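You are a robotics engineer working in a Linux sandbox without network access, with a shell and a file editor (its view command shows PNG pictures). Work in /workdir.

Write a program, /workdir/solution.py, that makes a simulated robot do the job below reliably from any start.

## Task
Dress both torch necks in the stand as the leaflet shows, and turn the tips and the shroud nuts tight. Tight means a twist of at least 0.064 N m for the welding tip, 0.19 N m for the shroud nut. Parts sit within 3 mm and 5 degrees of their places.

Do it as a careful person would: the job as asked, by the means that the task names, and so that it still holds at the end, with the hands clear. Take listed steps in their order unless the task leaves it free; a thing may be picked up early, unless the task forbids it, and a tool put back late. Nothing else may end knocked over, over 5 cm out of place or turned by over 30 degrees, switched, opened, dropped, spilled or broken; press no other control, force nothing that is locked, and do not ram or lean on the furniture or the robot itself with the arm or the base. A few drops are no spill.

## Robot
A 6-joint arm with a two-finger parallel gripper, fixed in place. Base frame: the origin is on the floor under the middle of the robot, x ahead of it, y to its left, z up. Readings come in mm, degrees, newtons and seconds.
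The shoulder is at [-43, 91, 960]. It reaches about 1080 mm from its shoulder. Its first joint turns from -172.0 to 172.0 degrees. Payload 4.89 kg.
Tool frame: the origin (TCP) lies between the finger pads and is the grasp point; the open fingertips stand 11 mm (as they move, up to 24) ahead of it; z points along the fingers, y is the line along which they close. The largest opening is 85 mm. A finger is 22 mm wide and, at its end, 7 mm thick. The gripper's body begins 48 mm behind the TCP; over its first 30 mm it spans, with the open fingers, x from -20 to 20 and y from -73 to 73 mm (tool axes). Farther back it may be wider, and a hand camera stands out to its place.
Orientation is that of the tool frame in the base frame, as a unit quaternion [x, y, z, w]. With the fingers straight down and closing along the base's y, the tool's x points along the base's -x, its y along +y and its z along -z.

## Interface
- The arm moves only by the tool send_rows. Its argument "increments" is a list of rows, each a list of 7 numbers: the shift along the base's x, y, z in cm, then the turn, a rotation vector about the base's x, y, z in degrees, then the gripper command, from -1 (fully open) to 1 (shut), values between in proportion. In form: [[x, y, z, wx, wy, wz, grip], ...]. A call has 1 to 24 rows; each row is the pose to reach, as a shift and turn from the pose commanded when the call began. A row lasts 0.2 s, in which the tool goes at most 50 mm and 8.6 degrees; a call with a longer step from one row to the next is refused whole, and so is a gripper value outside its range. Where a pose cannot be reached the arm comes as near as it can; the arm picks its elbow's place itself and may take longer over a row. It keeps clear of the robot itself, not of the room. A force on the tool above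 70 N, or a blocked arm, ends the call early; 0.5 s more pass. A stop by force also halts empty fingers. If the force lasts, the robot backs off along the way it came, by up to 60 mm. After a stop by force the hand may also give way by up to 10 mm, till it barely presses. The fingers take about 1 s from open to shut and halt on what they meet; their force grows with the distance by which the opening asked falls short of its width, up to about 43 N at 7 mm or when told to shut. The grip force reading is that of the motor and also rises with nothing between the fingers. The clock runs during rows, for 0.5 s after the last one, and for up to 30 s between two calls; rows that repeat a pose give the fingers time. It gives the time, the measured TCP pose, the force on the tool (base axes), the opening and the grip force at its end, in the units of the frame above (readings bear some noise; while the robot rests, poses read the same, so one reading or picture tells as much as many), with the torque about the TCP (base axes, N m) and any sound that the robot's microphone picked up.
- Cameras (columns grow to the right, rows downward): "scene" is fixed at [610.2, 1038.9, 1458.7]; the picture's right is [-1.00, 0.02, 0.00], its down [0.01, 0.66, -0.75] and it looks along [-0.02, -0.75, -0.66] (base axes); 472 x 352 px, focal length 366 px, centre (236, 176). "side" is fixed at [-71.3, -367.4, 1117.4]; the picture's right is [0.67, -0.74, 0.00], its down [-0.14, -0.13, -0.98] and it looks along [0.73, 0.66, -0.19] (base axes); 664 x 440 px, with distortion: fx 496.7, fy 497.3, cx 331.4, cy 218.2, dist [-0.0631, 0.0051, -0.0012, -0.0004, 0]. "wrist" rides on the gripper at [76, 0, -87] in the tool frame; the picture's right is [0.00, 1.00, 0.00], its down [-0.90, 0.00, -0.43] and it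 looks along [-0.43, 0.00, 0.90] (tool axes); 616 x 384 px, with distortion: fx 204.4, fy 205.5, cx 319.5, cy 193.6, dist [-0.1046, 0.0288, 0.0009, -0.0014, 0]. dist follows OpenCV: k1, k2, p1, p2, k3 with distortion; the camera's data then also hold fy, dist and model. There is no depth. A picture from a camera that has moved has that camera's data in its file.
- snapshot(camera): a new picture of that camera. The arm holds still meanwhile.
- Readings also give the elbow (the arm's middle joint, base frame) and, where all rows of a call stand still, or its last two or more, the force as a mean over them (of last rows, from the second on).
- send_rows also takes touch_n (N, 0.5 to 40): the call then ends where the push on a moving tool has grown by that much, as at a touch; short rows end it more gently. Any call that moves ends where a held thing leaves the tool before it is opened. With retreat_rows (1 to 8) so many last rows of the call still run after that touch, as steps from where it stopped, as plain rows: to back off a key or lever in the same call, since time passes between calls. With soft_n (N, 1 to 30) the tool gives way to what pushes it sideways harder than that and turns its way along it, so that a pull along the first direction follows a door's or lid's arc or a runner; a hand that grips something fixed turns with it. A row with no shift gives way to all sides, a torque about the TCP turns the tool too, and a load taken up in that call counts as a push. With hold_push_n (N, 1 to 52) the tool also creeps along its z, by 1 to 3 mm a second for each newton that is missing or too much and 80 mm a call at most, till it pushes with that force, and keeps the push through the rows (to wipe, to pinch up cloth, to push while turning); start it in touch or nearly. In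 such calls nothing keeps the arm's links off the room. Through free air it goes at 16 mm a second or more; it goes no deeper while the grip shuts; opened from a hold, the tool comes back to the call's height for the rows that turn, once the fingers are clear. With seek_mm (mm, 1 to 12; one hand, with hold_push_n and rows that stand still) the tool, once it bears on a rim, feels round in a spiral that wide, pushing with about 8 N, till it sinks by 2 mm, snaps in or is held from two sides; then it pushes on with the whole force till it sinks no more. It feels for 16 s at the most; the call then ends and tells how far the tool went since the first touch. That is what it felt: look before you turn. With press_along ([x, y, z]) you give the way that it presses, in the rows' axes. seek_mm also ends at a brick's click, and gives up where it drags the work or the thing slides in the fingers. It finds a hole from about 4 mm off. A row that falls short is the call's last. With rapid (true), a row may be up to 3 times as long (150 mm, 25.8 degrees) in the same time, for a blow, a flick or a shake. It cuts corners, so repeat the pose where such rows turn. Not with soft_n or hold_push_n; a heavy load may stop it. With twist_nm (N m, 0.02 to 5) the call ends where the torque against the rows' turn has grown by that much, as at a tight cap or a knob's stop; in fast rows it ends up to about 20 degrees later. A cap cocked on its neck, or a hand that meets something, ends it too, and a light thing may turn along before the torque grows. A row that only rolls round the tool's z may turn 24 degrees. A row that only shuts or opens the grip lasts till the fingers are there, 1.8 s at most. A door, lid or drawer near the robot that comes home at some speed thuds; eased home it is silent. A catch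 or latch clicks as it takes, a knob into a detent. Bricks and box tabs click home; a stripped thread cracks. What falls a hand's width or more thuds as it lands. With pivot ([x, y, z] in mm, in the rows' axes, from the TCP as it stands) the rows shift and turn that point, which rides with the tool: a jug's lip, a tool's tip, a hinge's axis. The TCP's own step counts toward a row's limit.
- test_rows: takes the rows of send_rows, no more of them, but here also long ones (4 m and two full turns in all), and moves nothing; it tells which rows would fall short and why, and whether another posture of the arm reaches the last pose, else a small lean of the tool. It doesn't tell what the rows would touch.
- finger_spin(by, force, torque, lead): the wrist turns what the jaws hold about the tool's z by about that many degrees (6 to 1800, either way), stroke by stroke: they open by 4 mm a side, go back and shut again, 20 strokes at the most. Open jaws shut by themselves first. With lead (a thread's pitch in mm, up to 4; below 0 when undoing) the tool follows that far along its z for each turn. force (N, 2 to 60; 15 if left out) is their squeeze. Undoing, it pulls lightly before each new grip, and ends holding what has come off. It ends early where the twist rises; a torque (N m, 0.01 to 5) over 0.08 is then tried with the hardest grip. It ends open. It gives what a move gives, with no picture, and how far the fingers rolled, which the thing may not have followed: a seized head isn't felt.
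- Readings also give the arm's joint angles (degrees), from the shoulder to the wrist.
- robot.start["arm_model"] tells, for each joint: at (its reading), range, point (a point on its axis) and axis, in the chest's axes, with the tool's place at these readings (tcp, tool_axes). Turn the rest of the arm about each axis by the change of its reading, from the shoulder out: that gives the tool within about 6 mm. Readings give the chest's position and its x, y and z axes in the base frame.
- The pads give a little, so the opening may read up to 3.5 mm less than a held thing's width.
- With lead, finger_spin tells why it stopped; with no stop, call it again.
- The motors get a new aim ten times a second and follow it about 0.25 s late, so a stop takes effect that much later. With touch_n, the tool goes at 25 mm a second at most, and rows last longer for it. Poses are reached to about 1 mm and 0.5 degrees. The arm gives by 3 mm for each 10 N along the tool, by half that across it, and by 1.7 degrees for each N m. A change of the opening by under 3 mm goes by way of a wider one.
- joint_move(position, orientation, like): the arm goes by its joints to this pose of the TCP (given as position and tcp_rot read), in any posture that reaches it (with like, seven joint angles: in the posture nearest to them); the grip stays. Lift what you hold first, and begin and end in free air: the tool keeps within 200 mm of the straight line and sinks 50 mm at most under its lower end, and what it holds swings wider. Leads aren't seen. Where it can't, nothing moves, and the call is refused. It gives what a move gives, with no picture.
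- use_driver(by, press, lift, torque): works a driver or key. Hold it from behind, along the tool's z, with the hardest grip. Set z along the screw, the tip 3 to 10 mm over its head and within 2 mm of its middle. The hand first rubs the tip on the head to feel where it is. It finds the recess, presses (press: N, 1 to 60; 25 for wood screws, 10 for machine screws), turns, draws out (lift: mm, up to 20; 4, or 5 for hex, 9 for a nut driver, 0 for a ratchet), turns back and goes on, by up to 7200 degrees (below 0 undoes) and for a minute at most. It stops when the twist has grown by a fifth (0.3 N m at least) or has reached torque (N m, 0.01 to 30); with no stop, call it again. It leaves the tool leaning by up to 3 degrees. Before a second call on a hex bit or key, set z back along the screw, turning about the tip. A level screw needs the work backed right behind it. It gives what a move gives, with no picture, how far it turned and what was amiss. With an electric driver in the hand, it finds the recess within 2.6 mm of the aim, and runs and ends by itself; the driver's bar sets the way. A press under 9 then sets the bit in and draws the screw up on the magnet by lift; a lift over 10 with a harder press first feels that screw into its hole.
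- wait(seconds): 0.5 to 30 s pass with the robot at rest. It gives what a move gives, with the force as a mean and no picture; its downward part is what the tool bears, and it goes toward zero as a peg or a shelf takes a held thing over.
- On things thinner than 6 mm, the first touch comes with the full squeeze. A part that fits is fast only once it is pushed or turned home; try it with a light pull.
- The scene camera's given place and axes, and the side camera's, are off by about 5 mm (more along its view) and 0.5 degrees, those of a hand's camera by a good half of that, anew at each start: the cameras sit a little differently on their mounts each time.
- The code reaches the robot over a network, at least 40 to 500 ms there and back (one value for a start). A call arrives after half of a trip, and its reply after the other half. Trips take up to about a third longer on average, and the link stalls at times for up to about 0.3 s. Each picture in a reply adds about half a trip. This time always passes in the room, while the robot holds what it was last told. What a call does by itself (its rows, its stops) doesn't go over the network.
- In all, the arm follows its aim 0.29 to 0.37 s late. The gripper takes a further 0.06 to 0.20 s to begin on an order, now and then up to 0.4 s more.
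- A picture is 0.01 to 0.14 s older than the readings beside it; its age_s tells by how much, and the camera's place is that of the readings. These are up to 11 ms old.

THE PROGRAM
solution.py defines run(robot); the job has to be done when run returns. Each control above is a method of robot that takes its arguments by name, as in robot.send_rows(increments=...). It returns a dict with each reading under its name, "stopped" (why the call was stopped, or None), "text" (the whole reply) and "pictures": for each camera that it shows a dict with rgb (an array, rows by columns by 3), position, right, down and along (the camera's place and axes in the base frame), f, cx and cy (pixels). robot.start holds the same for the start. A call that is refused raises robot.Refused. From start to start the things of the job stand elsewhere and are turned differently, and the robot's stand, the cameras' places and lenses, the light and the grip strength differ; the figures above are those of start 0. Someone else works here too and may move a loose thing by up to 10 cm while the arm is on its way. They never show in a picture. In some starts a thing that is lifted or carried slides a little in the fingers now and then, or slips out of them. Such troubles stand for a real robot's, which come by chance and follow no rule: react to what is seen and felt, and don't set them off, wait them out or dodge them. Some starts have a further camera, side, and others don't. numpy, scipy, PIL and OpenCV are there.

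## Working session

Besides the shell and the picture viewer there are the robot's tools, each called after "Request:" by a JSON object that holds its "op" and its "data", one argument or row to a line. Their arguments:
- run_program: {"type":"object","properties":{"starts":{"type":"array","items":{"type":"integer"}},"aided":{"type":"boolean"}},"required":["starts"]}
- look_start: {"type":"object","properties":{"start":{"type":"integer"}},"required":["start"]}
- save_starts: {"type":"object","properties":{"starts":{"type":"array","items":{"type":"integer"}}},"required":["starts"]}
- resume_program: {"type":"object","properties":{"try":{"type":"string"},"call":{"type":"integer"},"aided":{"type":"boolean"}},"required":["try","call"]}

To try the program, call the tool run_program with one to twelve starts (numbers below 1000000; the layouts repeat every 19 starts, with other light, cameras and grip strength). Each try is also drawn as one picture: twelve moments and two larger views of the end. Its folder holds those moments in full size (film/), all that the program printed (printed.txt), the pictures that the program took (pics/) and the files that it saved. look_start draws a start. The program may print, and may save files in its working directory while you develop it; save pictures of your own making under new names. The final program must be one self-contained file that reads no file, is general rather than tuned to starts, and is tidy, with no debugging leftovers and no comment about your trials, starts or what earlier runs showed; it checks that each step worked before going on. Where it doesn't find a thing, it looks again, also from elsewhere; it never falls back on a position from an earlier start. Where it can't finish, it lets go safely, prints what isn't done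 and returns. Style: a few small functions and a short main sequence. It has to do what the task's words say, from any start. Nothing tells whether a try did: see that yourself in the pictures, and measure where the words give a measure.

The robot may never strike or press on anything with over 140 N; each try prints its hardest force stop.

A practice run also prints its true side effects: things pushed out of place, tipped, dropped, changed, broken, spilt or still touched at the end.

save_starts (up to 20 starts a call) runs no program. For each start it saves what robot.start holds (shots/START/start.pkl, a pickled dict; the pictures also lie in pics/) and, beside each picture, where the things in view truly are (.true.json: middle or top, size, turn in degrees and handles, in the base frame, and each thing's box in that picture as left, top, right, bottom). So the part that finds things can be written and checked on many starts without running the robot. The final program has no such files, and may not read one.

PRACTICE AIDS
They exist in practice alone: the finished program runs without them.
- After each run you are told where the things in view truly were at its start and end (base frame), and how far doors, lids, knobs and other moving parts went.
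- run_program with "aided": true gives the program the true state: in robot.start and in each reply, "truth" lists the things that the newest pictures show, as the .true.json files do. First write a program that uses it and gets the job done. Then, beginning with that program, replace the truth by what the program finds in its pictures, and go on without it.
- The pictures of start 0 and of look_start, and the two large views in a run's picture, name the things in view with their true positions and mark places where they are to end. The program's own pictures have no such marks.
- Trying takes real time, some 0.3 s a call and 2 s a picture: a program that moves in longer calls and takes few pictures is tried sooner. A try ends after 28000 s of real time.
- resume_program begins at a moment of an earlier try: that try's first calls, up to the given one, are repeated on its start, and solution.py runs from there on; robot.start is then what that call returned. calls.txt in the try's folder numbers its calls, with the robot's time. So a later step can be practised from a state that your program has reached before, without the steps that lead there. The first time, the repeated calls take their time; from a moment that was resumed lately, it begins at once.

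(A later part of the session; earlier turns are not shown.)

```bash
cd /workdir; cat > dev/sum.sh <<'E'
#!/bin/bash
# sum.sh RUN : one line per trouble
for d in /workdir/runs/$1_start*; do echo "== $(basename $d)"; grep -hE "PRINT|END|EXC|heard|Error|Refused|left the|DEV|hook" $d/log.txt | grep -v "dev drop" | sed 's/PRINT Trying again: //' | cut -c1-${2:-110} | uniq -f1 | head -${3:-16}; done
E
dev/sum.sh 024
```

```text
== 024_start41
 148.3 DEV DROP neck liner [940.01  36.37 835.85]
 396.5 DEV DROP insulator ring [883.58 269.4  879.31]
 532.7    REPLY insert/travel heard: thud
 534.5 DEV DROP gas diffuser [773.3  234.06 906.95]
 763.4 DEV DROP welding tip [877.63 149.04 878.18]
1056.0 DEV DROP welding tip [881.46  35.2  819.18]
1127.0 there is no room to grip the welding tip.
1494.4 PRINT Giving up: the welding tip could not be fitted. Not fitted: welding tip, spatter guard, spatter g
1525.6 END real 3163
== 024_start42
 166.7 DEV DROP neck liner [795.91 337.16 846.26]
 386.3 DEV DROP insulator ring [653.12 453.13 832.54]
 524.3 the fingers missed the insulator ring.
 603.9 DEV DROP insulator ring [583.81 480.52 791.69]
 735.2 DEV DROP gas diffuser [750.79 552.6  794.54]
 925.0    REPLY insert/travel heard: thud
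 926.4 DEV DROP welding tip [808.22 191.33 839.78]
1522.9    REPLY insert/travel heard: thud
1524.9 DEV DROP spatter guard [728.86 493.67 954.15]
2176.8 PRINT Both necks are dressed, and their tips and nuts are tight.
2178.0 END real 3187
== 024_start46
 148.7 DEV DROP neck liner [835.31   9.91 835.75]
 381.3    REPLY insert/travel heard: thud
 383.6 DEV DROP insulator ring [808.82 263.56 917.18]
 573.5 the insulator ring doesn't go down on the neck.
1234.5    REPLY insert/travel heard: thud
1236.4 DEV DROP spatter guard [759.88 265.14 950.34]
1461.9 DEV DROP gas shroud [ 699.54 -119.42  827.9 ]
1637.7 DEV DROP gas shroud [847.53  44.76 868.89]
1830.5    REPLY insert/travel heard: thud
1832.3 DEV DROP shroud nut [718.33 100.77 944.12]
2295.1 PRINT Both necks are dressed, and their tips and nuts are tight.
2296.4 END real 3558
== 024_start47
 281.0 DEV DROP insulator ring [686.48 329.36 798.14]
 416.8 the insulator ring is no longer where it was.
 730.4 the welding tip doesn't go onto the neck.
1401.0 no welding tip is at hand.
1905.5 DEV DROP gas shroud [733.24 122.45 895.43]
2099.0 the gas shroud slipped.
2190.4 DEV DROP gas shroud [760.16 137.61 969.9 ]
2744.6 PRINT Both necks are dressed, and their tips and nuts are tight.
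2745.9 END real 4115
== 024_start53
 437.7    REPLY insert/travel heard: thud
 439.6 DEV DROP gas diffuser [686.67 275.2  886.34]
 650.8 DEV DROP welding tip [765.82 232.94 896.08]
1165.3    REPLY insert/travel heard: thud
1167.2 DEV DROP spatter guard [736.47 348.85 950.34]
1289.2 the hand was stopped on its way.
1759.3 the spatter guard is no longer where it was.
2227.9 no spatter guard is at hand.
4718.6 PRINT Giving up: the spatter guard could not be fitted. Not fitted: spatter guard, gas shroud, gas shro
4723.9 END real 5804
== 024_start56
 230.5 DEV DROP neck liner [752.08  94.3  835.16]
 315.1 there is no room to grip the neck liner.
 705.3 PRINT Giving up: the neck liner could not be fitted. Not fitted: neck liner, insulator ring, insulator 
 722.1 END real 1187
== 024_start57
 208.4 DEV DROP neck liner [775.16  89.02 850.47]
 354.9 DEV DROP insulator ring [702.44 455.97 791.54]
 480.7 DEV DROP insulator ring [747.82 344.02 878.03]
 640.3    REPLY insert/travel heard: thud
 642.1 DEV DROP gas diffuser [833.31 361.58 926.97]
 788.8 there is no room to grip the gas diffuser.
1258.4 PRINT Giving up: the gas diffuser could not be fitted. Not fitted: gas diffuser, welding tip, welding t
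1289.7 END real 3346
== 024_start58
 439.9    REPLY insert/travel heard: thud
 442.1 DEV DROP gas diffuser [757.48 316.91 913.93]
 608.8 there is no room to grip the gas diffuser.
1128.2 PRINT Giving up: the gas diffuser could not be fitted. Not fitted: gas diffuser, welding tip, welding t
1160.4 END real 3233
```

```bash
cd /workdir; show(){ awk -v a=$2 -v b=$3 '$1+0>=a && $1+0<=b' runs/024_start$1/log.txt | cut -c1-${4:-150}; }; show 47 690 960; echo; show 46 440 700; echo; show 53 1165 1300; grep -B3 -A1 -E "70 N|force" runs/024_start53/moves.txt | grep -E "^12[0-9][0-9]\." | cut -c1-300
```

```text
 730.4 PRINT Trying again: the welding tip doesn't go onto the neck.
 742.9   on neck False
 768.2 search welding tip True [(0.31, [640.0, 40.0, 746.0], 0.0), (0.31, [640.0, 40.0, 746.0], 0.0), (0.29, [632.0, 50.0, 746.0], -0.0), (0.29, [628.
 808.5   belief 0.00 welding tip [655.6  43.5 750.8] ax [-0.98  0.17 -0.1 ] TRUE d=[-205.4   88.5  -51.2] tilt 0
 834.4   belief 0.00 welding tip [644.8 -55.  749.3] ax [-0.99  0.01 -0.15] TRUE d=[-206.2   34.   -52.7] tilt 0
 861.9   belief 0.26 welding tip [860.5 -45.2 802.5] ax [-0.01  0.    1.  ] TRUE d=[-0.5 -0.2  0.5] tilt 0
 884.9   belief 0.07 welding tip [666.6 -72.4 751.5] ax [ 0.03  0.97 -0.26] TRUE d=[-184.4   16.6  -50.5] tilt 0
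 942.3 search welding tip True [(0.16, [706.0, 34.0, 746.0], 0.0), (0.14, [664.0, 47.0, 746.0], 0.0), (0.13, [664.0, -2.0, 746.0], 0.0), (0.11, [659.0

 454.9   belief 0.37 insulator ring [942.9 263.6 747.8] ax [-0.1   0.    0.99] TRUE d=[ 1.9  0.6 -4.2] tilt 133
 454.9 add True insulator ring [942.9 263.6 747.8] ax [-0.1   0.    0.99] TRUE d=[ 1.9  0.6 -4.2] tilt 133
 454.9  plan axis [-0. -0. -1.] w 22 roll -9 125
 496.8   belief 0.46 insulator ring [943.4 263.2 747.8] ax [-0.1   0.    0.99] TRUE d=[ 2.4  0.2 -4.2] tilt 133
 496.8  plan axis [ 0.  0. -1.] w 22 roll -9 -10
 542.1   held [0. 0. 0.] TRUE d=[ 2.7  0.1 -8.2] tilt 145
 545.9   entered [0. 0.] F [-0.22  0.21  0.01]
 573.5 PRINT Trying again: the insulator ring doesn't go down on the neck.
 588.5   on neck False
 612.7 search insulator ring True [(0.48, [942.0, 263.0, 747.0], 1.0), (0.48, [942.0, 263.0, 747.0], 1.0), (0.06, [947.0, -180.0, 751.0], 0.0), (0.06,
 645.9   belief 0.41 insulator ring [940.2 263.4 748.7] ax [-0.06  0.01  1.  ] TRUE d=[-1.8  0.4 -2.3] tilt 148
 645.9 add True insulator ring [940.2 263.4 748.7] ax [-0.06  0.01  1.  ] TRUE d=[-1.8  0.4 -2.3] tilt 148
 645.9  plan axis [-0. -0. -1.] w 22 roll 7 125
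 674.3   belief 0.50 insulator ring [940.3 263.3 748.7] ax [-0.06  0.01  1.  ] TRUE d=[-1.7  0.3 -2.3] tilt 148
 674.3  plan axis [-0.  0. -1.] w 22 roll 7 5

1165.3    REPLY insert/travel heard: thud
1167.2 DEV DROP spatter guard [736.47 348.85 950.34]
1169.1 PRINT Trying again: dev drop.
1187.3   on neck False
1214.8 search spatter guard True [(0.5, [803.0, 624.0, 751.0], 0.0), (0.5, [803.0, 624.0, 751.0], 0.0), (0.23, [1146.0, 20.0, 751.0], 0.0), (0.23, [11
1267.2   belief 0.11 spatter guard [721.5 272.2 763.8] ax [ 0.   -1.   -0.02] TRUE d=[-120.5  -66.8    1.8] tilt 180
1284.8    REPLY look_again/inspect/travel stops so far: 1, the hardest at 70 N|stopped in row 6: the force on the tool passed its limit at 70 N (the r
1289.2 PRINT Trying again: the hand was stopped on its way.
1289.2    REPLY is_on_neck/travel stops so far: 1, the hardest at 70 N
1299.0    REPLY is_on_neck/travel stops so far: 1, the hardest at 70 N
1282.5 inspect/travel send_rows 20 {} [] [1091.6, 22.2, 874.4] F [-4.5, 2.2, 1.6] M [-0.04, -0.23, 0.15] w 86.1 j6 -116.8 
1283.6 inspect/travel send_rows 1 {} [] [1092.1, 21.9, 874.2] F [-4.12, 1.88, 1.45] M [-0.08, -0.19, 0.12] w 86.1 j6 -117.0 
1284.8 inspect/look wait 0 {'seconds': 0.5} [] [1092.1, 21.9, 874.2] F [-4.4, 1.88, 1.28] M [-0.03, -0.19, 0.09] w 86.1 j6 -117.0 
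1289.2 inspect/travel send_rows 20 {} [] [1091.9, 19.3, 876.5] F [-3.1, 0.5, 0.7] M [0.01, -0.1, 0.06] w 85.7 j6 -93.4 stops so far: 1, the hardest at 70 N|stopped in row 6: the force on the tool passed its limit at 70 N (the readings are from after the stop); the commanded pose is now the measured 
1299.0 is_on_neck/travel send_rows 20 {} [] [795.3, 321.4, 948.6] F [-0.5, 0.0, -0.5] M [-0.05, -0.06, 0.01] w 85.1 j6 -107.4 stops so far: 1, the hardest at 70 N
```

```bash
cd /workdir; python3 - <<'E'
import cv2,glob,numpy as np
ims=[cv2.resize(cv2.imread(glob.glob(f'shots/{s}/pics/*scene.png')[0]),(400,298)) for s in (15,17,3,8,12,4,1,18)]
cv2.imwrite('/tmp/a.png',np.vstack([np.hstack(ims[:4]),np.hstack(ims[4:])]))
E
show(){ awk -v a=$2 -v b=$3 '$1+0>=a && $1+0<=b' runs/024_start$1/$4 | cut -c1-${5:-150}; }; show 47 655 730.3 log.txt; show 47 680 731 moves.txt | awk '{print $1,$2,$3,$0}' | sed -E 's/^([^ ]+ [^ ]+ [^ ]+) .*\] \[([0-9., -]+)\] F (\[[^]]*\]).* w ([0-9.]+) .*/\1 \2 \3 \4/' | tail -42 | head -20
```

```text
 662.3   held [0. 0. 0.] TRUE d=[ 0.5 -0.4  2. ] tilt 0
680.3 insert/enter wait 769.4, 310.0, 913.8 [2.58, 0.9, 7.1] 12.0
681.4 insert/enter joint_move 769.5, 309.9, 915.8 [4.7, 1.1, -0.1] 12.0
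682.4 insert/enter joint_move 770.2, 309.7, 915.4 [-1.4, 1.0, -0.3] 12.0
683.5 insert/enter joint_move 770.4, 309.9, 913.9 [-2.2, 0.7, 7.4] 12.0
684.7 insert/enter wait 770.4, 309.9, 913.9 [-2.12, 0.01, 7.36] 12.0
686.6 insert/enter joint_move 770.4, 309.5, 916.5 [-1.1, 0.1, -0.7] 12.0
687.7 insert/enter joint_move 770.0, 311.8, 916.4 [0.9, 0.1, 0.7] 12.0
688.8 insert/enter joint_move 770.4, 311.3, 914.0 [-1.7, -3.2, 6.0] 12.0
690.0 insert/enter wait 770.4, 311.3, 914.0 [-1.94, -4.23, 6.26] 12.0
691.0 insert/enter joint_move 770.4, 312.5, 916.8 [0.1, 0.7, -0.5] 12.0
692.1 insert/enter joint_move 768.8, 307.8, 917.0 [-0.2, -0.6, -0.7] 12.0
693.2 insert/enter joint_move 769.0, 307.9, 915.6 [-1.5, -0.6, 9.4] 12.0
694.4 insert/enter wait 769.1, 307.9, 915.6 [-1.74, -0.06, 9.48] 12.0
695.4 insert/enter joint_move 768.9, 307.9, 916.5 [-0.2, 0.3, 0.1] 12.0
696.5 insert/enter joint_move 770.1, 313.3, 916.3 [-1.3, 0.5, 0.0] 12.0
697.5 insert/enter joint_move 770.3, 313.4, 915.7 [-1.3, -0.5, 9.9] 12.0
698.7 insert/enter wait 770.4, 313.5, 915.7 [-1.6, -0.37, 10.06] 12.0
699.8 insert/enter joint_move 770.4, 313.3, 916.4 [0.2, 0.3, -0.1] 12.0
700.9 insert/enter joint_move 768.9, 306.7, 917.0 [-0.7, 0.1, -0.3] 12.0
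702.0 insert/enter joint_move 769.1, 306.4, 915.9 [-1.4, 0.0, 10.5] 12.0
```

View /tmp/a.png

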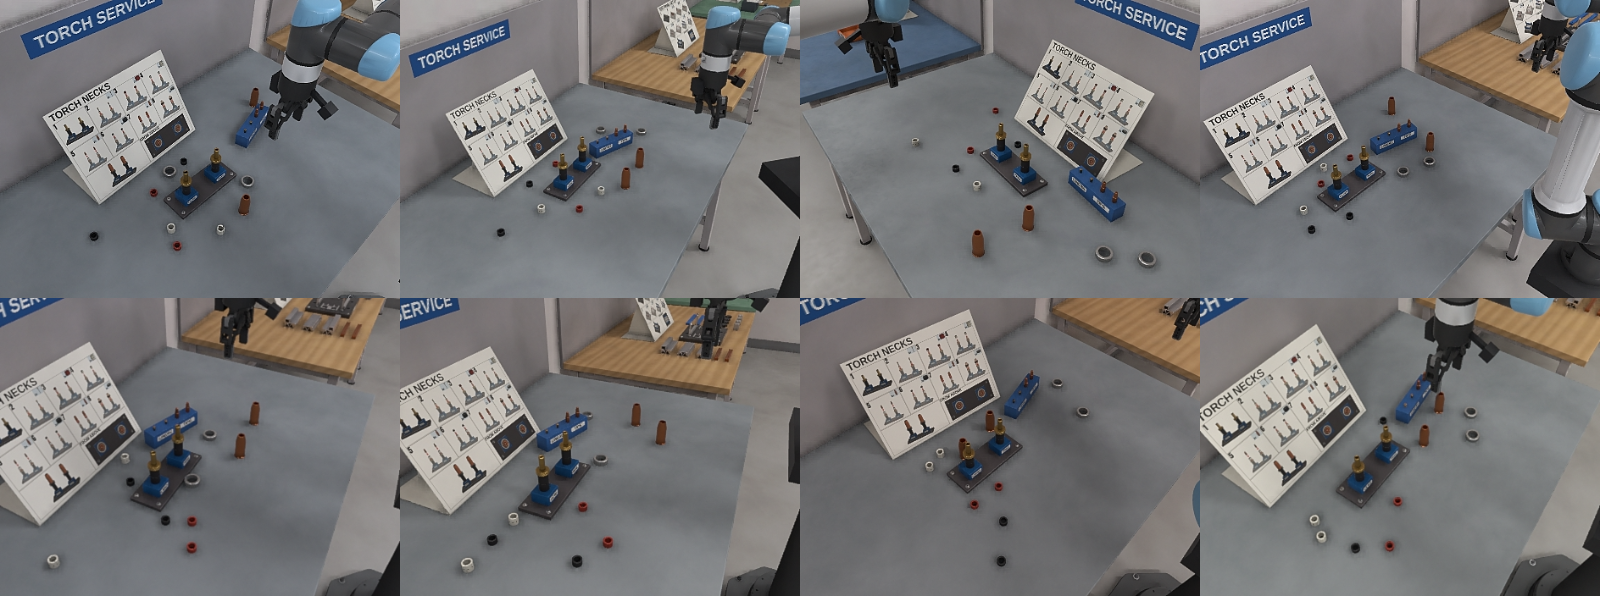

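```bash
cd /workdir && wc -l src/*.py && cat src/1_*.py src/2_*.py
```

```text
  187 src/1_head.py
  240 src/2_vision.py
  173 src/3_scene.py
  175 src/4_arm.py
   75 src/5_plan.py
  107 src/6_look.py
  228 src/7_steps.py
 1185 total
"""Dress both torch necks in the stand, step by step as the leaflet shows.

The hand camera finds the stand, the tip holder, the leaflet and the parts. Each part is
measured again from close by, carried over, measured in the fingers and lowered onto its
neck. Tips and nuts are then turned tight. Lengths are in mm and angles in degrees.
"""
from collections import namedtuple

import cv2
import numpy as np
from scipy.ndimage import gaussian_filter, maximum_filter
from scipy.optimize import least_squares
from scipy.spatial import KDTree
from scipy.spatial.transform import Rotation as Rot

UP = np.array([0.0, 0.0, 1.0])
DOWN = Rot.from_quat([0, 1, 0, 0])      # the fingers straight down
UPPER_ARM, FOREARM, WRIST_OFFSET, WRIST_LENGTH, TOOL_LENGTH, ARM_RADIUS = 425, 392, 134, 100, 242, 48

# A turned part: its outer profile as (radius, height) from the foot up, the radius of its bore
# at foot and top, and its paint. It is gripped `width` wide at the height `hold`. Its foot
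# enters the close fit at `mouth` and comes to rest at `seat`, both counted from the neck's top.
# A thread takes it further down by `depth`, at `pitch` a turn, and is tight from `twist` (N m) on.
Kind = namedtuple('Kind', 'name outer bore paint hold width mouth seat thread', defaults=[None] * 5)
Thread = namedtuple('Thread', 'depth pitch twist')
LINER = Kind('neck liner', [(2.5, 0), (2.5, 44), (4, 44.1), (4, 56)], (0, 0), 'brass', 50.5, 8, 0, -64)
LINER_HEAD = Kind('liner head', [(4, 0), (4, 12)], (0, 0), 'brass')
RING = Kind('insulator ring', [(11, 0), (11, 14)], (7.6, 7.6), 'red', 7, 22, 0, -36)
DIFFUSER = Kind('gas diffuser', [(11, 0), (11, 20)], (7.6, 7.6), 'white', 9, 22, 0, -22)
TIP = Kind('welding tip', [(3.8, 0), (3.8, 7), (6.4, 7.1), (6.4, 24), (5.6, 24.1), (3.5, 41)], (0, 0),
           'copper', 18, 12, 0, -2, Thread(5, 1.25, 0.064))
GUARD = Kind('spatter guard', [(11, 0), (11, 14)], (7.6, 7.6), 'black', 7, 22, 17, -2)
SHROUD = Kind('gas shroud', [(16, 0), (16, 3), (14.5, 3.1), (14.5, 52), (10.5, 73)], (12, 7.5),
              'copper', 44, 29, 12, -36)
NUT = Kind('shroud nut', [(20.5, 0), (20.5, 15)], (16.5, 15), 'steel', 6.5, 41, 16, -36, Thread(6.5, 2, 0.19))
NECK = Kind('neck', [(12.5, -93), (12.5, -45), (16, -44.9), (16, -36), (6.8, -35.9), (6.8, 0)], (4.2, 4.2), 'brass')
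STEPS = [LINER, RING, DIFFUSER, TIP, GUARD, SHROUD, NUT]

BENCH_HEIGHT = 740      # nominal; measured anew from the necks
NECK_HEIGHT, NECK_SPACING = 136, 120
PLATE, BLOCK, HOLDER = (230, 94, 12), (50, 50, 43), (180, 44, 48)    # length, width, height
HOLDER_PITCH = 45
LEAFLET = (420, 193, 265)                                            # width, lean, height
OPENING = 12            # the fingers open this much wider than a part
HEADROOM = 95           # over the bench; no loose part stands higher
HOVER = 60              # the hand looks at a part from this far over its grip
SURE, LIKELY = 0.38, 0.28       # beliefs that a part is there
CELL = 3                # of the maps made from the pictures


# A way to move a part: the hand's pose where it lies, the part in the tool frame, and the hand's pose at its goal.
Grip = namedtuple('Grip', 'pick held put')


class Trouble(Exception):
    """A step went wrong."""


class Pose(namedtuple('Pose', 'position rotation')):
    """A pose of the tool frame."""

    def at(self, points):
        return self.position + self.rotation.apply(points)

    def shifted(self, shift):
        return Pose(self.position + shift, self.rotation)

    def at_height(self, height):
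        return Pose(np.r_[self.position[:2], height], self.rotation)

    def inverse(self):
        return Pose(-self.rotation.inv().apply(self.position), self.rotation.inv())


def unit(v):
    v = np.asarray(v, float)
    return v / np.maximum(np.linalg.norm(v, axis=-1, keepdims=True), 1e-9)


def heading(angle):
    return np.array([np.cos(np.radians(angle)), np.sin(np.radians(angle)), 0.0])


def turn(axis, angle):
    return Rot.from_rotvec(np.asarray(axis, float) * angle, degrees=True)


def square_to(axis):
    """A unit vector at right angles to the axis, level where the axis isn't upright."""
    return unit(np.cross(UP, axis) if abs(axis[2]) < 0.99 else np.cross(axis, [1.0, 0.0, 0.0]))


def grid(*ranges):
    return np.stack(np.meshgrid(*ranges, indexing='ij'), -1).reshape(-1, len(ranges))


class Part:
    """A part of some kind, with its foot at a point and its axis pointing to its top.

    `across` is the normal of its spanner flats, where known. It stands `sunk` deep in a hole.
    """

    def __init__(self, kind, foot, axis=UP, across=None, sunk=-np.inf):
        self.kind, self.foot, self.axis, self.across, self.sunk = kind, np.array(foot, float), unit(axis), across, sunk
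        self.length = kind.outer[-1][1]
        self.radius = max(r for r, _ in kind.outer)
        self.middle = self.at(self.length / 2)
        self.symmetric = kind.bore[0] == kind.bore[1] > 0

    @property
    def bottom(self):
        """The height of its lowest point."""
        return min(self.at(h)[2] - r * np.hypot(*self.axis[:2]) for r, h in self.kind.outer if h >= self.sunk)

    @property
    def coloured(self):
        """The piece of it that bears its paint."""
        return Part(LINER_HEAD, self.at(self.length - 12), self.axis) if self.kind is LINER else self

    def at(self, height):
        return self.foot + self.axis * height

    def moved(self, shift, rotation=Rot.identity()):
        foot = self.middle + rotation.apply(self.foot - self.middle) + shift
        return Part(self.kind, foot, rotation.apply(self.axis), self.across, self.sunk)

    def carried(self, pose):
        """The part, taken from the frame of a pose into the base frame."""
        return Part(self.kind, pose.at(self.foot), pose.rotation.apply(self.axis))

    def surface(self, step=4.0):
        """Points all over the outside."""
        r, z = np.array(self.kind.outer, float).T
        heights = np.union1d(z, np.arange(z[0], z[-1], step))
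        u = square_to(self.axis)
        a = np.linspace(0, 2 * np.pi, int(6.3 * self.radius / step) + 4, endpoint=False)[:, None]
        circle = np.cos(a) * u + np.sin(a) * np.cross(self.axis, u)
        return np.vstack([self.at(h) + np.interp(h, z, r) * circle for h in heights[heights >= self.sunk]])

    def outline(self, eye, step=1.2):
        """The rims and flanks that show from the eye, as points and their directions."""
        r, z = np.array(self.kind.outer, float).T
        e = eye - self.foot
        u = unit(e - (e @ self.axis) * self.axis + 1e-6)
        frame = np.array([u, np.cross(self.axis, u), self.axis])
        e = frame @ e
        bends = np.r_[1, np.abs(np.diff(np.arctan2(np.diff(r), np.diff(z)))), 1]
        rims = list(zip(r[bends > 0.5], z[bends > 0.5])) + [(b, h) for b, h in zip(self.kind.bore, z[[0, -1]]) if b]
        lines = []
        for radius, height in rims:
            a = np.linspace(0, 2 * np.pi, int(np.clip(6.3 * radius / step, 12, 60)), endpoint=False)
            out = np.c_[np.cos(a), np.sin(a), 0 * a]
            lines.append([radius * out + UP * height, np.cross(UP, out)])
        for r0, z0, r1, z1 in zip(r, z, r[1:], z[1:]):
            c = (r0 + (r1 - r0) / (z1 - z0) * (e[2] - z0)) / max(e[0], 1e-3)
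            if z1 - z0 > 4 and abs(c) < 0.97:
                t = np.linspace(0.1, 0.9, max(3, int((z1 - z0) * e[0] / np.linalg.norm(e) / step)))[:, None]
                for side in np.array([[c, s * np.sqrt(1 - c * c), 0] for s in (-1, 1)]):
                    start, end = side * r0 + UP * z0, side * r1 + UP * z1
                    lines.append([start + t * (end - start), unit(end - start) + 0 * t])
        points, directions = np.concatenate(lines, axis=1)
        rays = points[:, None] + unit(e - points)[:, None] * np.arange(1.0, 90)[:, None]
        off, height = np.hypot(rays[..., 0], rays[..., 1]), rays[..., 2]
        hidden = (off < np.interp(height, z, r, 0, 0) - 0.15) & (off > np.interp(height, z[[0, -1]], self.kind.bore))
        shown = ~hidden.any(1) & (points[:, 2] >= self.sunk)
        return self.foot + points[shown] @ frame, directions[shown] @ frame


def fingertip(width):
    """How far the fingertips stand ahead of the TCP at this opening."""
    return np.sqrt(57.15 ** 2 - (width / 2 - 5.7) ** 2) - 33.1


def hand_boxes(width):
    """Boxes round the +y half of the hand, in the tool frame, as (lowest, highest) corners."""
    y, z = width / 2, fingertip(width)
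    return np.array([
        [(-11, y, z - 7), (11, y + 8, z)],                    # fingertip
        [(-11, y, z - 38), (11, y + 15, z - 7)],              # pad
        [(-20, y, z - 54), (20, y + 30, z - 36)],             # knuckle
        [(-20, y, -50), (20, min(y + 45, 73), z - 52)],       # links
        [(-21, 0, -100), (21, 73, -48)],                      # palm
        [(-42, 0, -290), (42, 42, -78)],                      # body and wrist
        [(-58, 0, -122), (100, 20, -76)],                     # camera and bracket
    ], float)


# ---------------------------------------------------------------- seeing

class View:
    """A picture of the hand camera. `mount` corrects the camera's given place and axes."""

    def __init__(self, picture, pose, width, mount):
        self.image = cv2.GaussianBlur(picture['rgb'].astype(np.float32), (0, 0), 0.6)
        self.given_eye = np.array(picture['position'], float)
        self.given_axes = Rot.from_matrix([picture['right'], picture['down'], picture['along']]).as_matrix()
        self.focal = np.array([picture['f'], picture.get('fy', picture['f'])])
        self.centre = np.array([picture['cx'], picture['cy']])
        self.lens = np.array(picture.get('dist', np.zeros(5)), float)
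        self.pose, self.paints = pose, {}
        self.remount(mount)
        self.frame = np.pad(np.ones(np.subtract(self.image.shape[:2], 6), np.float32), 3)
        self.clear = self.frame.copy()
        for box in hand_boxes(width)[:5]:
            for mirror in ([1, 1, 1], [1, -1, 1]):
                self.cover(pose.at(grid(*box.T) * mirror))

    def cover(self, points):
        """Leaves out of account what a thing with these points hides."""
        cv2.fillConvexPoly(self.clear, cv2.convexHull(np.round(self.project(points)).astype(np.int32)), 0)

    def remount(self, mount):
        self.mount = mount
        self.eye = self.given_eye + mount[:3] @ self.given_axes
        self.axes = Rot.from_rotvec(mount[3:], degrees=True).as_matrix() @ self.given_axes
        return self

    def project(self, points):
        q = (points - self.eye) @ self.axes.T
        depth = np.maximum(q[..., 2], 1e-3)
        x, y = np.clip(q[..., 0] / depth, -3, 3), np.clip(q[..., 1] / depth, -3, 3)
        k1, k2, p1, p2, k3 = self.lens
        r2 = x * x + y * y
        gain = 1 + r2 * (k1 + r2 * (k2 + r2 * k3))
        return self.centre + self.focal * np.stack([x * gain + 2 * p1 * x * y + p2 * (r2 + 2 * x * x),
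                                                    y * gain + p1 * (r2 + 2 * y * y) + 2 * p2 * x * y], -1)

    def normals(self, points, directions):
        """Where an outline shows in the picture, and its normals there."""
        uv = self.project(points)
        along = unit(self.project(points + 0.1 * directions) - uv)
        return uv, np.stack([-along[..., 1], along[..., 0]], -1)

    def shows(self, points):
        return sample(self.clear, self.project(points))

    def likeness(self, paint, grey, uv):
        if paint not in self.paints:
            self.paints[paint] = painted(self.image / grey, paint).astype(np.float32)
        return sample(self.paints[paint], uv)


def sample(image, uv):
    flat = np.asarray(uv, np.float32).reshape(-1, 2)
    rows = np.pad(flat, ((0, -len(flat) % 1024), (0, 0))).reshape(-1, 1024, 2)
    values = cv2.remap(image, rows, None, cv2.INTER_LINEAR, borderMode=cv2.BORDER_REPLICATE)
    return values.reshape(-1, *image.shape[2:])[:len(flat)].reshape((*uv.shape[:-1], *image.shape[2:]))


def ramp(value, low, high):
    return np.clip((value - low) / (high - low), 0, 1)


def painted(image, paint):
    """How much each pixel, given as a multiple of the bench's grey, looks like a paint (0 to 1)."""
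    r, g, b = np.moveaxis(image, -1, 0)
    light = (r + g + b) / 3
    chroma = np.ptp(image, axis=-1) / (light + 0.15)
    plain = ramp(chroma, 0.45, 0.25)
    if paint == 'bench':
        return ramp(chroma, 0.16, 0.08) * ramp(np.abs(light - 0.97), 0.3, 0.2)
    if paint == 'paper':
        return plain * ramp(light, 1.0, 1.5)
    if paint == 'steel':
        return plain * ramp(light, 0.6, 0.8) * ramp(light / cv2.GaussianBlur(light, (0, 0), 3), 1.03, 1.15)
    if paint in ('white', 'black'):
        light /= np.clip(cv2.medianBlur(np.clip(light * 100, 0, 255).astype(np.uint8), 41), 65, 140) / np.float32(100)
        return plain * (ramp(light, 1.05, 1.3) if paint == 'white' else ramp(light, 0.65, 0.4))
    hue = np.degrees(np.arctan2(np.sqrt(3) * (g - b), 2 * r - g - b))
    wanted, spread = {'red': (2, 10), 'copper': (22, 10), 'brass': (42, 10), 'blue': (-145, 25)}[paint]
    return ramp(chroma, 0.2, 0.6) * np.exp(-0.5 * ((hue - wanted) / spread) ** 2)


def contrast(view, uv, direction):
    return np.linalg.norm(sample(view.image, uv + 0.7 * direction) - sample(view.image, uv - 0.7 * direction), axis=-1)


def match(views, part, shifts=np.zeros((1, 3)), step=1.2, way=None):
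    """How well the part's outline lies on edges in the views, for each shift of the part (0 to 1).

    Given a `way`, only those edges count that would show a shift in that direction.
    """
    total, weight = 0, 0
    for view in views:
        uv, normal = view.normals(*part.outline(view.eye, step))
        middle = view.project(part.middle)
        uv = uv + (view.project(part.middle + shifts) - middle)[:, None]
        across, along = contrast(view, uv, normal), contrast(view, uv, normal[:, ::-1] * [1, -1])
        telling = np.ones(1) if way is None else (normal @ (view.project(part.middle + way) - middle)) ** 2
        shown = sample(view.clear, uv) * telling / telling.mean()
        total += (shown * np.maximum(across - along, 0) / (across + 12)).mean(1)
        weight += shown.mean(1)
    return total / np.maximum(weight, 0.6)


def nearest_edges(view, uv, normal, reach):
    """Moves outline points along their normals onto the edges within reach (px), and weighs them."""
    s = np.arange(-reach - 0.75, reach + 0.76, 0.25)
    colour = sample(view.image, uv[:, None] + s[:, None] * normal[:, None])
    slope, s = np.linalg.norm(colour[:, 4:] - colour[:, :-4], axis=-1), s[3:-3]
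    before, here, after = slope[:, :-2], slope[:, 1:-1], slope[:, 2:]
    merit = here * (here >= before) * (here > after) * np.exp(-0.5 * (s / (0.6 * reach)) ** 2)
    best = np.arange(len(uv)), merit.argmax(1)
    between = 0.5 * (before - after)[best] / np.minimum((before - 2 * here + after)[best], -1e-6)
    offset = s[best[1]] + 0.25 * np.clip(between, -0.5, 0.5)
    return uv + offset[:, None] * normal, (merit[best] > 0) * here[best] / (here[best] + 10) * sample(view.clear, uv)


def pixel_shift(view, uv, normal, reach):
    """The shift in the picture, within reach (px), that lays an outline best on edges."""
    shifts = grid(*[np.arange(-reach, reach + 0.1, 0.75)] * 2)
    strength = contrast(view, uv + shifts[:, None], normal)
    return shifts[(strength / (strength + 20)).mean(1).argmax()]


def fit(views, parts, freedom, slack=0):
    """Lays the parts' outlines on the edges in the views and returns the parts so moved.

    Each row of `freedom` is one way in which things may be off, at its likely size: a shift and
    a turn for each part, then for the camera's mount. `slack` (px) widens the first search.
    """
    mount = views[0].mount

    def posed(x):
        *twists, remount = (x @ freedom).reshape(-1, 6)
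        for view in views:
            view.remount(mount + remount)
        return [(t[:3], Rot.from_rotvec(t[3:], degrees=True)) for t in twists]

    def misfit(x):
        moves, errors = posed(x), [0.5 * x]
        for view, i, points, normal, edges, weight in sightings:
            uv = view.project(moves[i][1].apply(points) + parts[i].middle + moves[i][0])
            errors.append(((uv - edges) * normal).sum(1) * weight)
        return np.concatenate(errors)

    def robust(z):
        rho = np.array([np.log1p(z), 1 / (1 + z), -1 / (1 + z) ** 2])
        rho[:, :len(x)] = np.array([z, 1 + 0 * z, 0 * z])[:, :len(x)]
        return rho

    x = np.zeros(len(freedom))
    for reach in (2.5, 2, 1.5, 1.2):
        sightings = []
        for i, (shift, rotation) in enumerate(posed(x)):
            part = parts[i].moved(shift, rotation)
            for view in views:
                points, directions = part.outline(view.eye)
                uv, normal = view.normals(points, directions)
                uv = uv + (pixel_shift(view, uv, normal, slack) if slack else 0)
                sightings.append((view, i, rotation.inv().apply(points - part.middle), normal,
                                  *nearest_edges(view, uv, normal, reach)))
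        x, slack = least_squares(misfit, x, loss=robust, f_scale=0.3, max_nfev=15).x, 0
    return [part.moved(*move) for part, move in zip(parts, posed(x))]


def refit(views, part, shifts, turns, slack=0):
    """The part as the views show it, where it may be off by these shifts and turns."""
    rows = [np.r_[shift, np.zeros(9)] for shift in shifts] + [np.r_[0, 0, 0, angle, np.zeros(6)] for angle in turns]
    return fit(views, [part], np.array(rows), slack)[0]


def best_views(views, point, count):
    """The views that show a point from nearest by."""
    showing = [view for view in views if view.shows(point + 12 * np.vstack([np.eye(3), -np.eye(3)])).mean() > 0.6]
    return sorted(showing, key=lambda view: np.linalg.norm(view.eye - point))[:count]


def best_pose(views, guesses, reach, step):
    """Of the guesses, each shifted about on the level, the one that matches the views best."""
    shifts = grid(*[np.arange(-reach, reach + 0.1, step)] * 2, [0.0])
    scores = np.array([match(views, guess, shifts, 2.0) for guess in guesses])
    i, k = np.unravel_index(scores.argmax(), scores.shape)
    return guesses[i].moved(shifts[k])


def belief(views, part, grey):
    """How sure it is that the part is there, by outline and paint (0 to 1)."""
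    piece, paint = part.coloured, 0
    surface = piece.surface() - piece.middle
    for view in views:
        inside = view.likeness(part.kind.paint, grey, view.project(piece.middle + 0.85 * surface))
        around = view.likeness(part.kind.paint, grey, view.project(piece.middle + unit(surface) * (piece.radius + piece.length)))
        paint += (inside.mean() - around.mean()) / len(views)
    return match(views, part)[0] * ramp(paint, 0.0, 0.2 if part.kind.paint in ('white', 'steel', 'brass') else 0.5)


def paint_map(views, cells, height, paint, grey):
    """How much the cells of a map, raised to a height, look like a paint, in the mean of the views."""
    points = np.dstack([cells, np.broadcast_to(height, cells.shape[:2])])
    total, weight = 0, 1e-6
    for view in views:
        uv = view.project(points)
        near = sample(view.clear, uv) / np.linalg.norm(points - view.eye, axis=-1) ** 2 * 300 ** 2
        total, weight = total + near * view.likeness(paint, grey, uv), weight + near
    return (total / weight).astype(np.float32)


def cells_round(centre, reach):
    steps = np.arange(-reach, reach + 1, CELL)
    return grid(steps, steps).reshape(len(steps), len(steps), 2) + centre[:2]


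def spots(likeness, radius):
    """Stands out where the map has a blob of about this radius, but not along lines and edges."""
    sigma = radius / CELL
    xx, yy, xy = (gaussian_filter(likeness, sigma, order) for order in ((2, 0), (0, 2), (1, 1)))
    return np.maximum(-(xx + yy) - np.hypot(xx - yy, 2 * xy), 0) * sigma ** 2


def peaks(score, cells, count):
    """The places of the map's highest peaks, best first, and their values."""
    tops = (score == maximum_filter(score, 7)) & (score > 0)
    order = np.argsort(-score[tops])[:count]
    return cells[tops][order], score[tops][order]


def best_patch(likeness, cells, pattern, angles):
    """The place and heading at which a pattern, a function of (along, across), fits the map best."""
    offsets, results = cells_round(np.zeros(2), 240), []
    for angle in angles:
        kernel = pattern(offsets @ heading(angle)[:2], offsets @ heading(angle + 90)[:2]).astype(np.float32)
        score = cv2.filter2D(likeness, -1, kernel / np.maximum(kernel, 0).sum(), borderType=cv2.BORDER_CONSTANT)
        results.append((score.max(), cells.reshape(-1, 2)[score.argmax()], angle))
    return max(results, key=lambda result: result[0])
```

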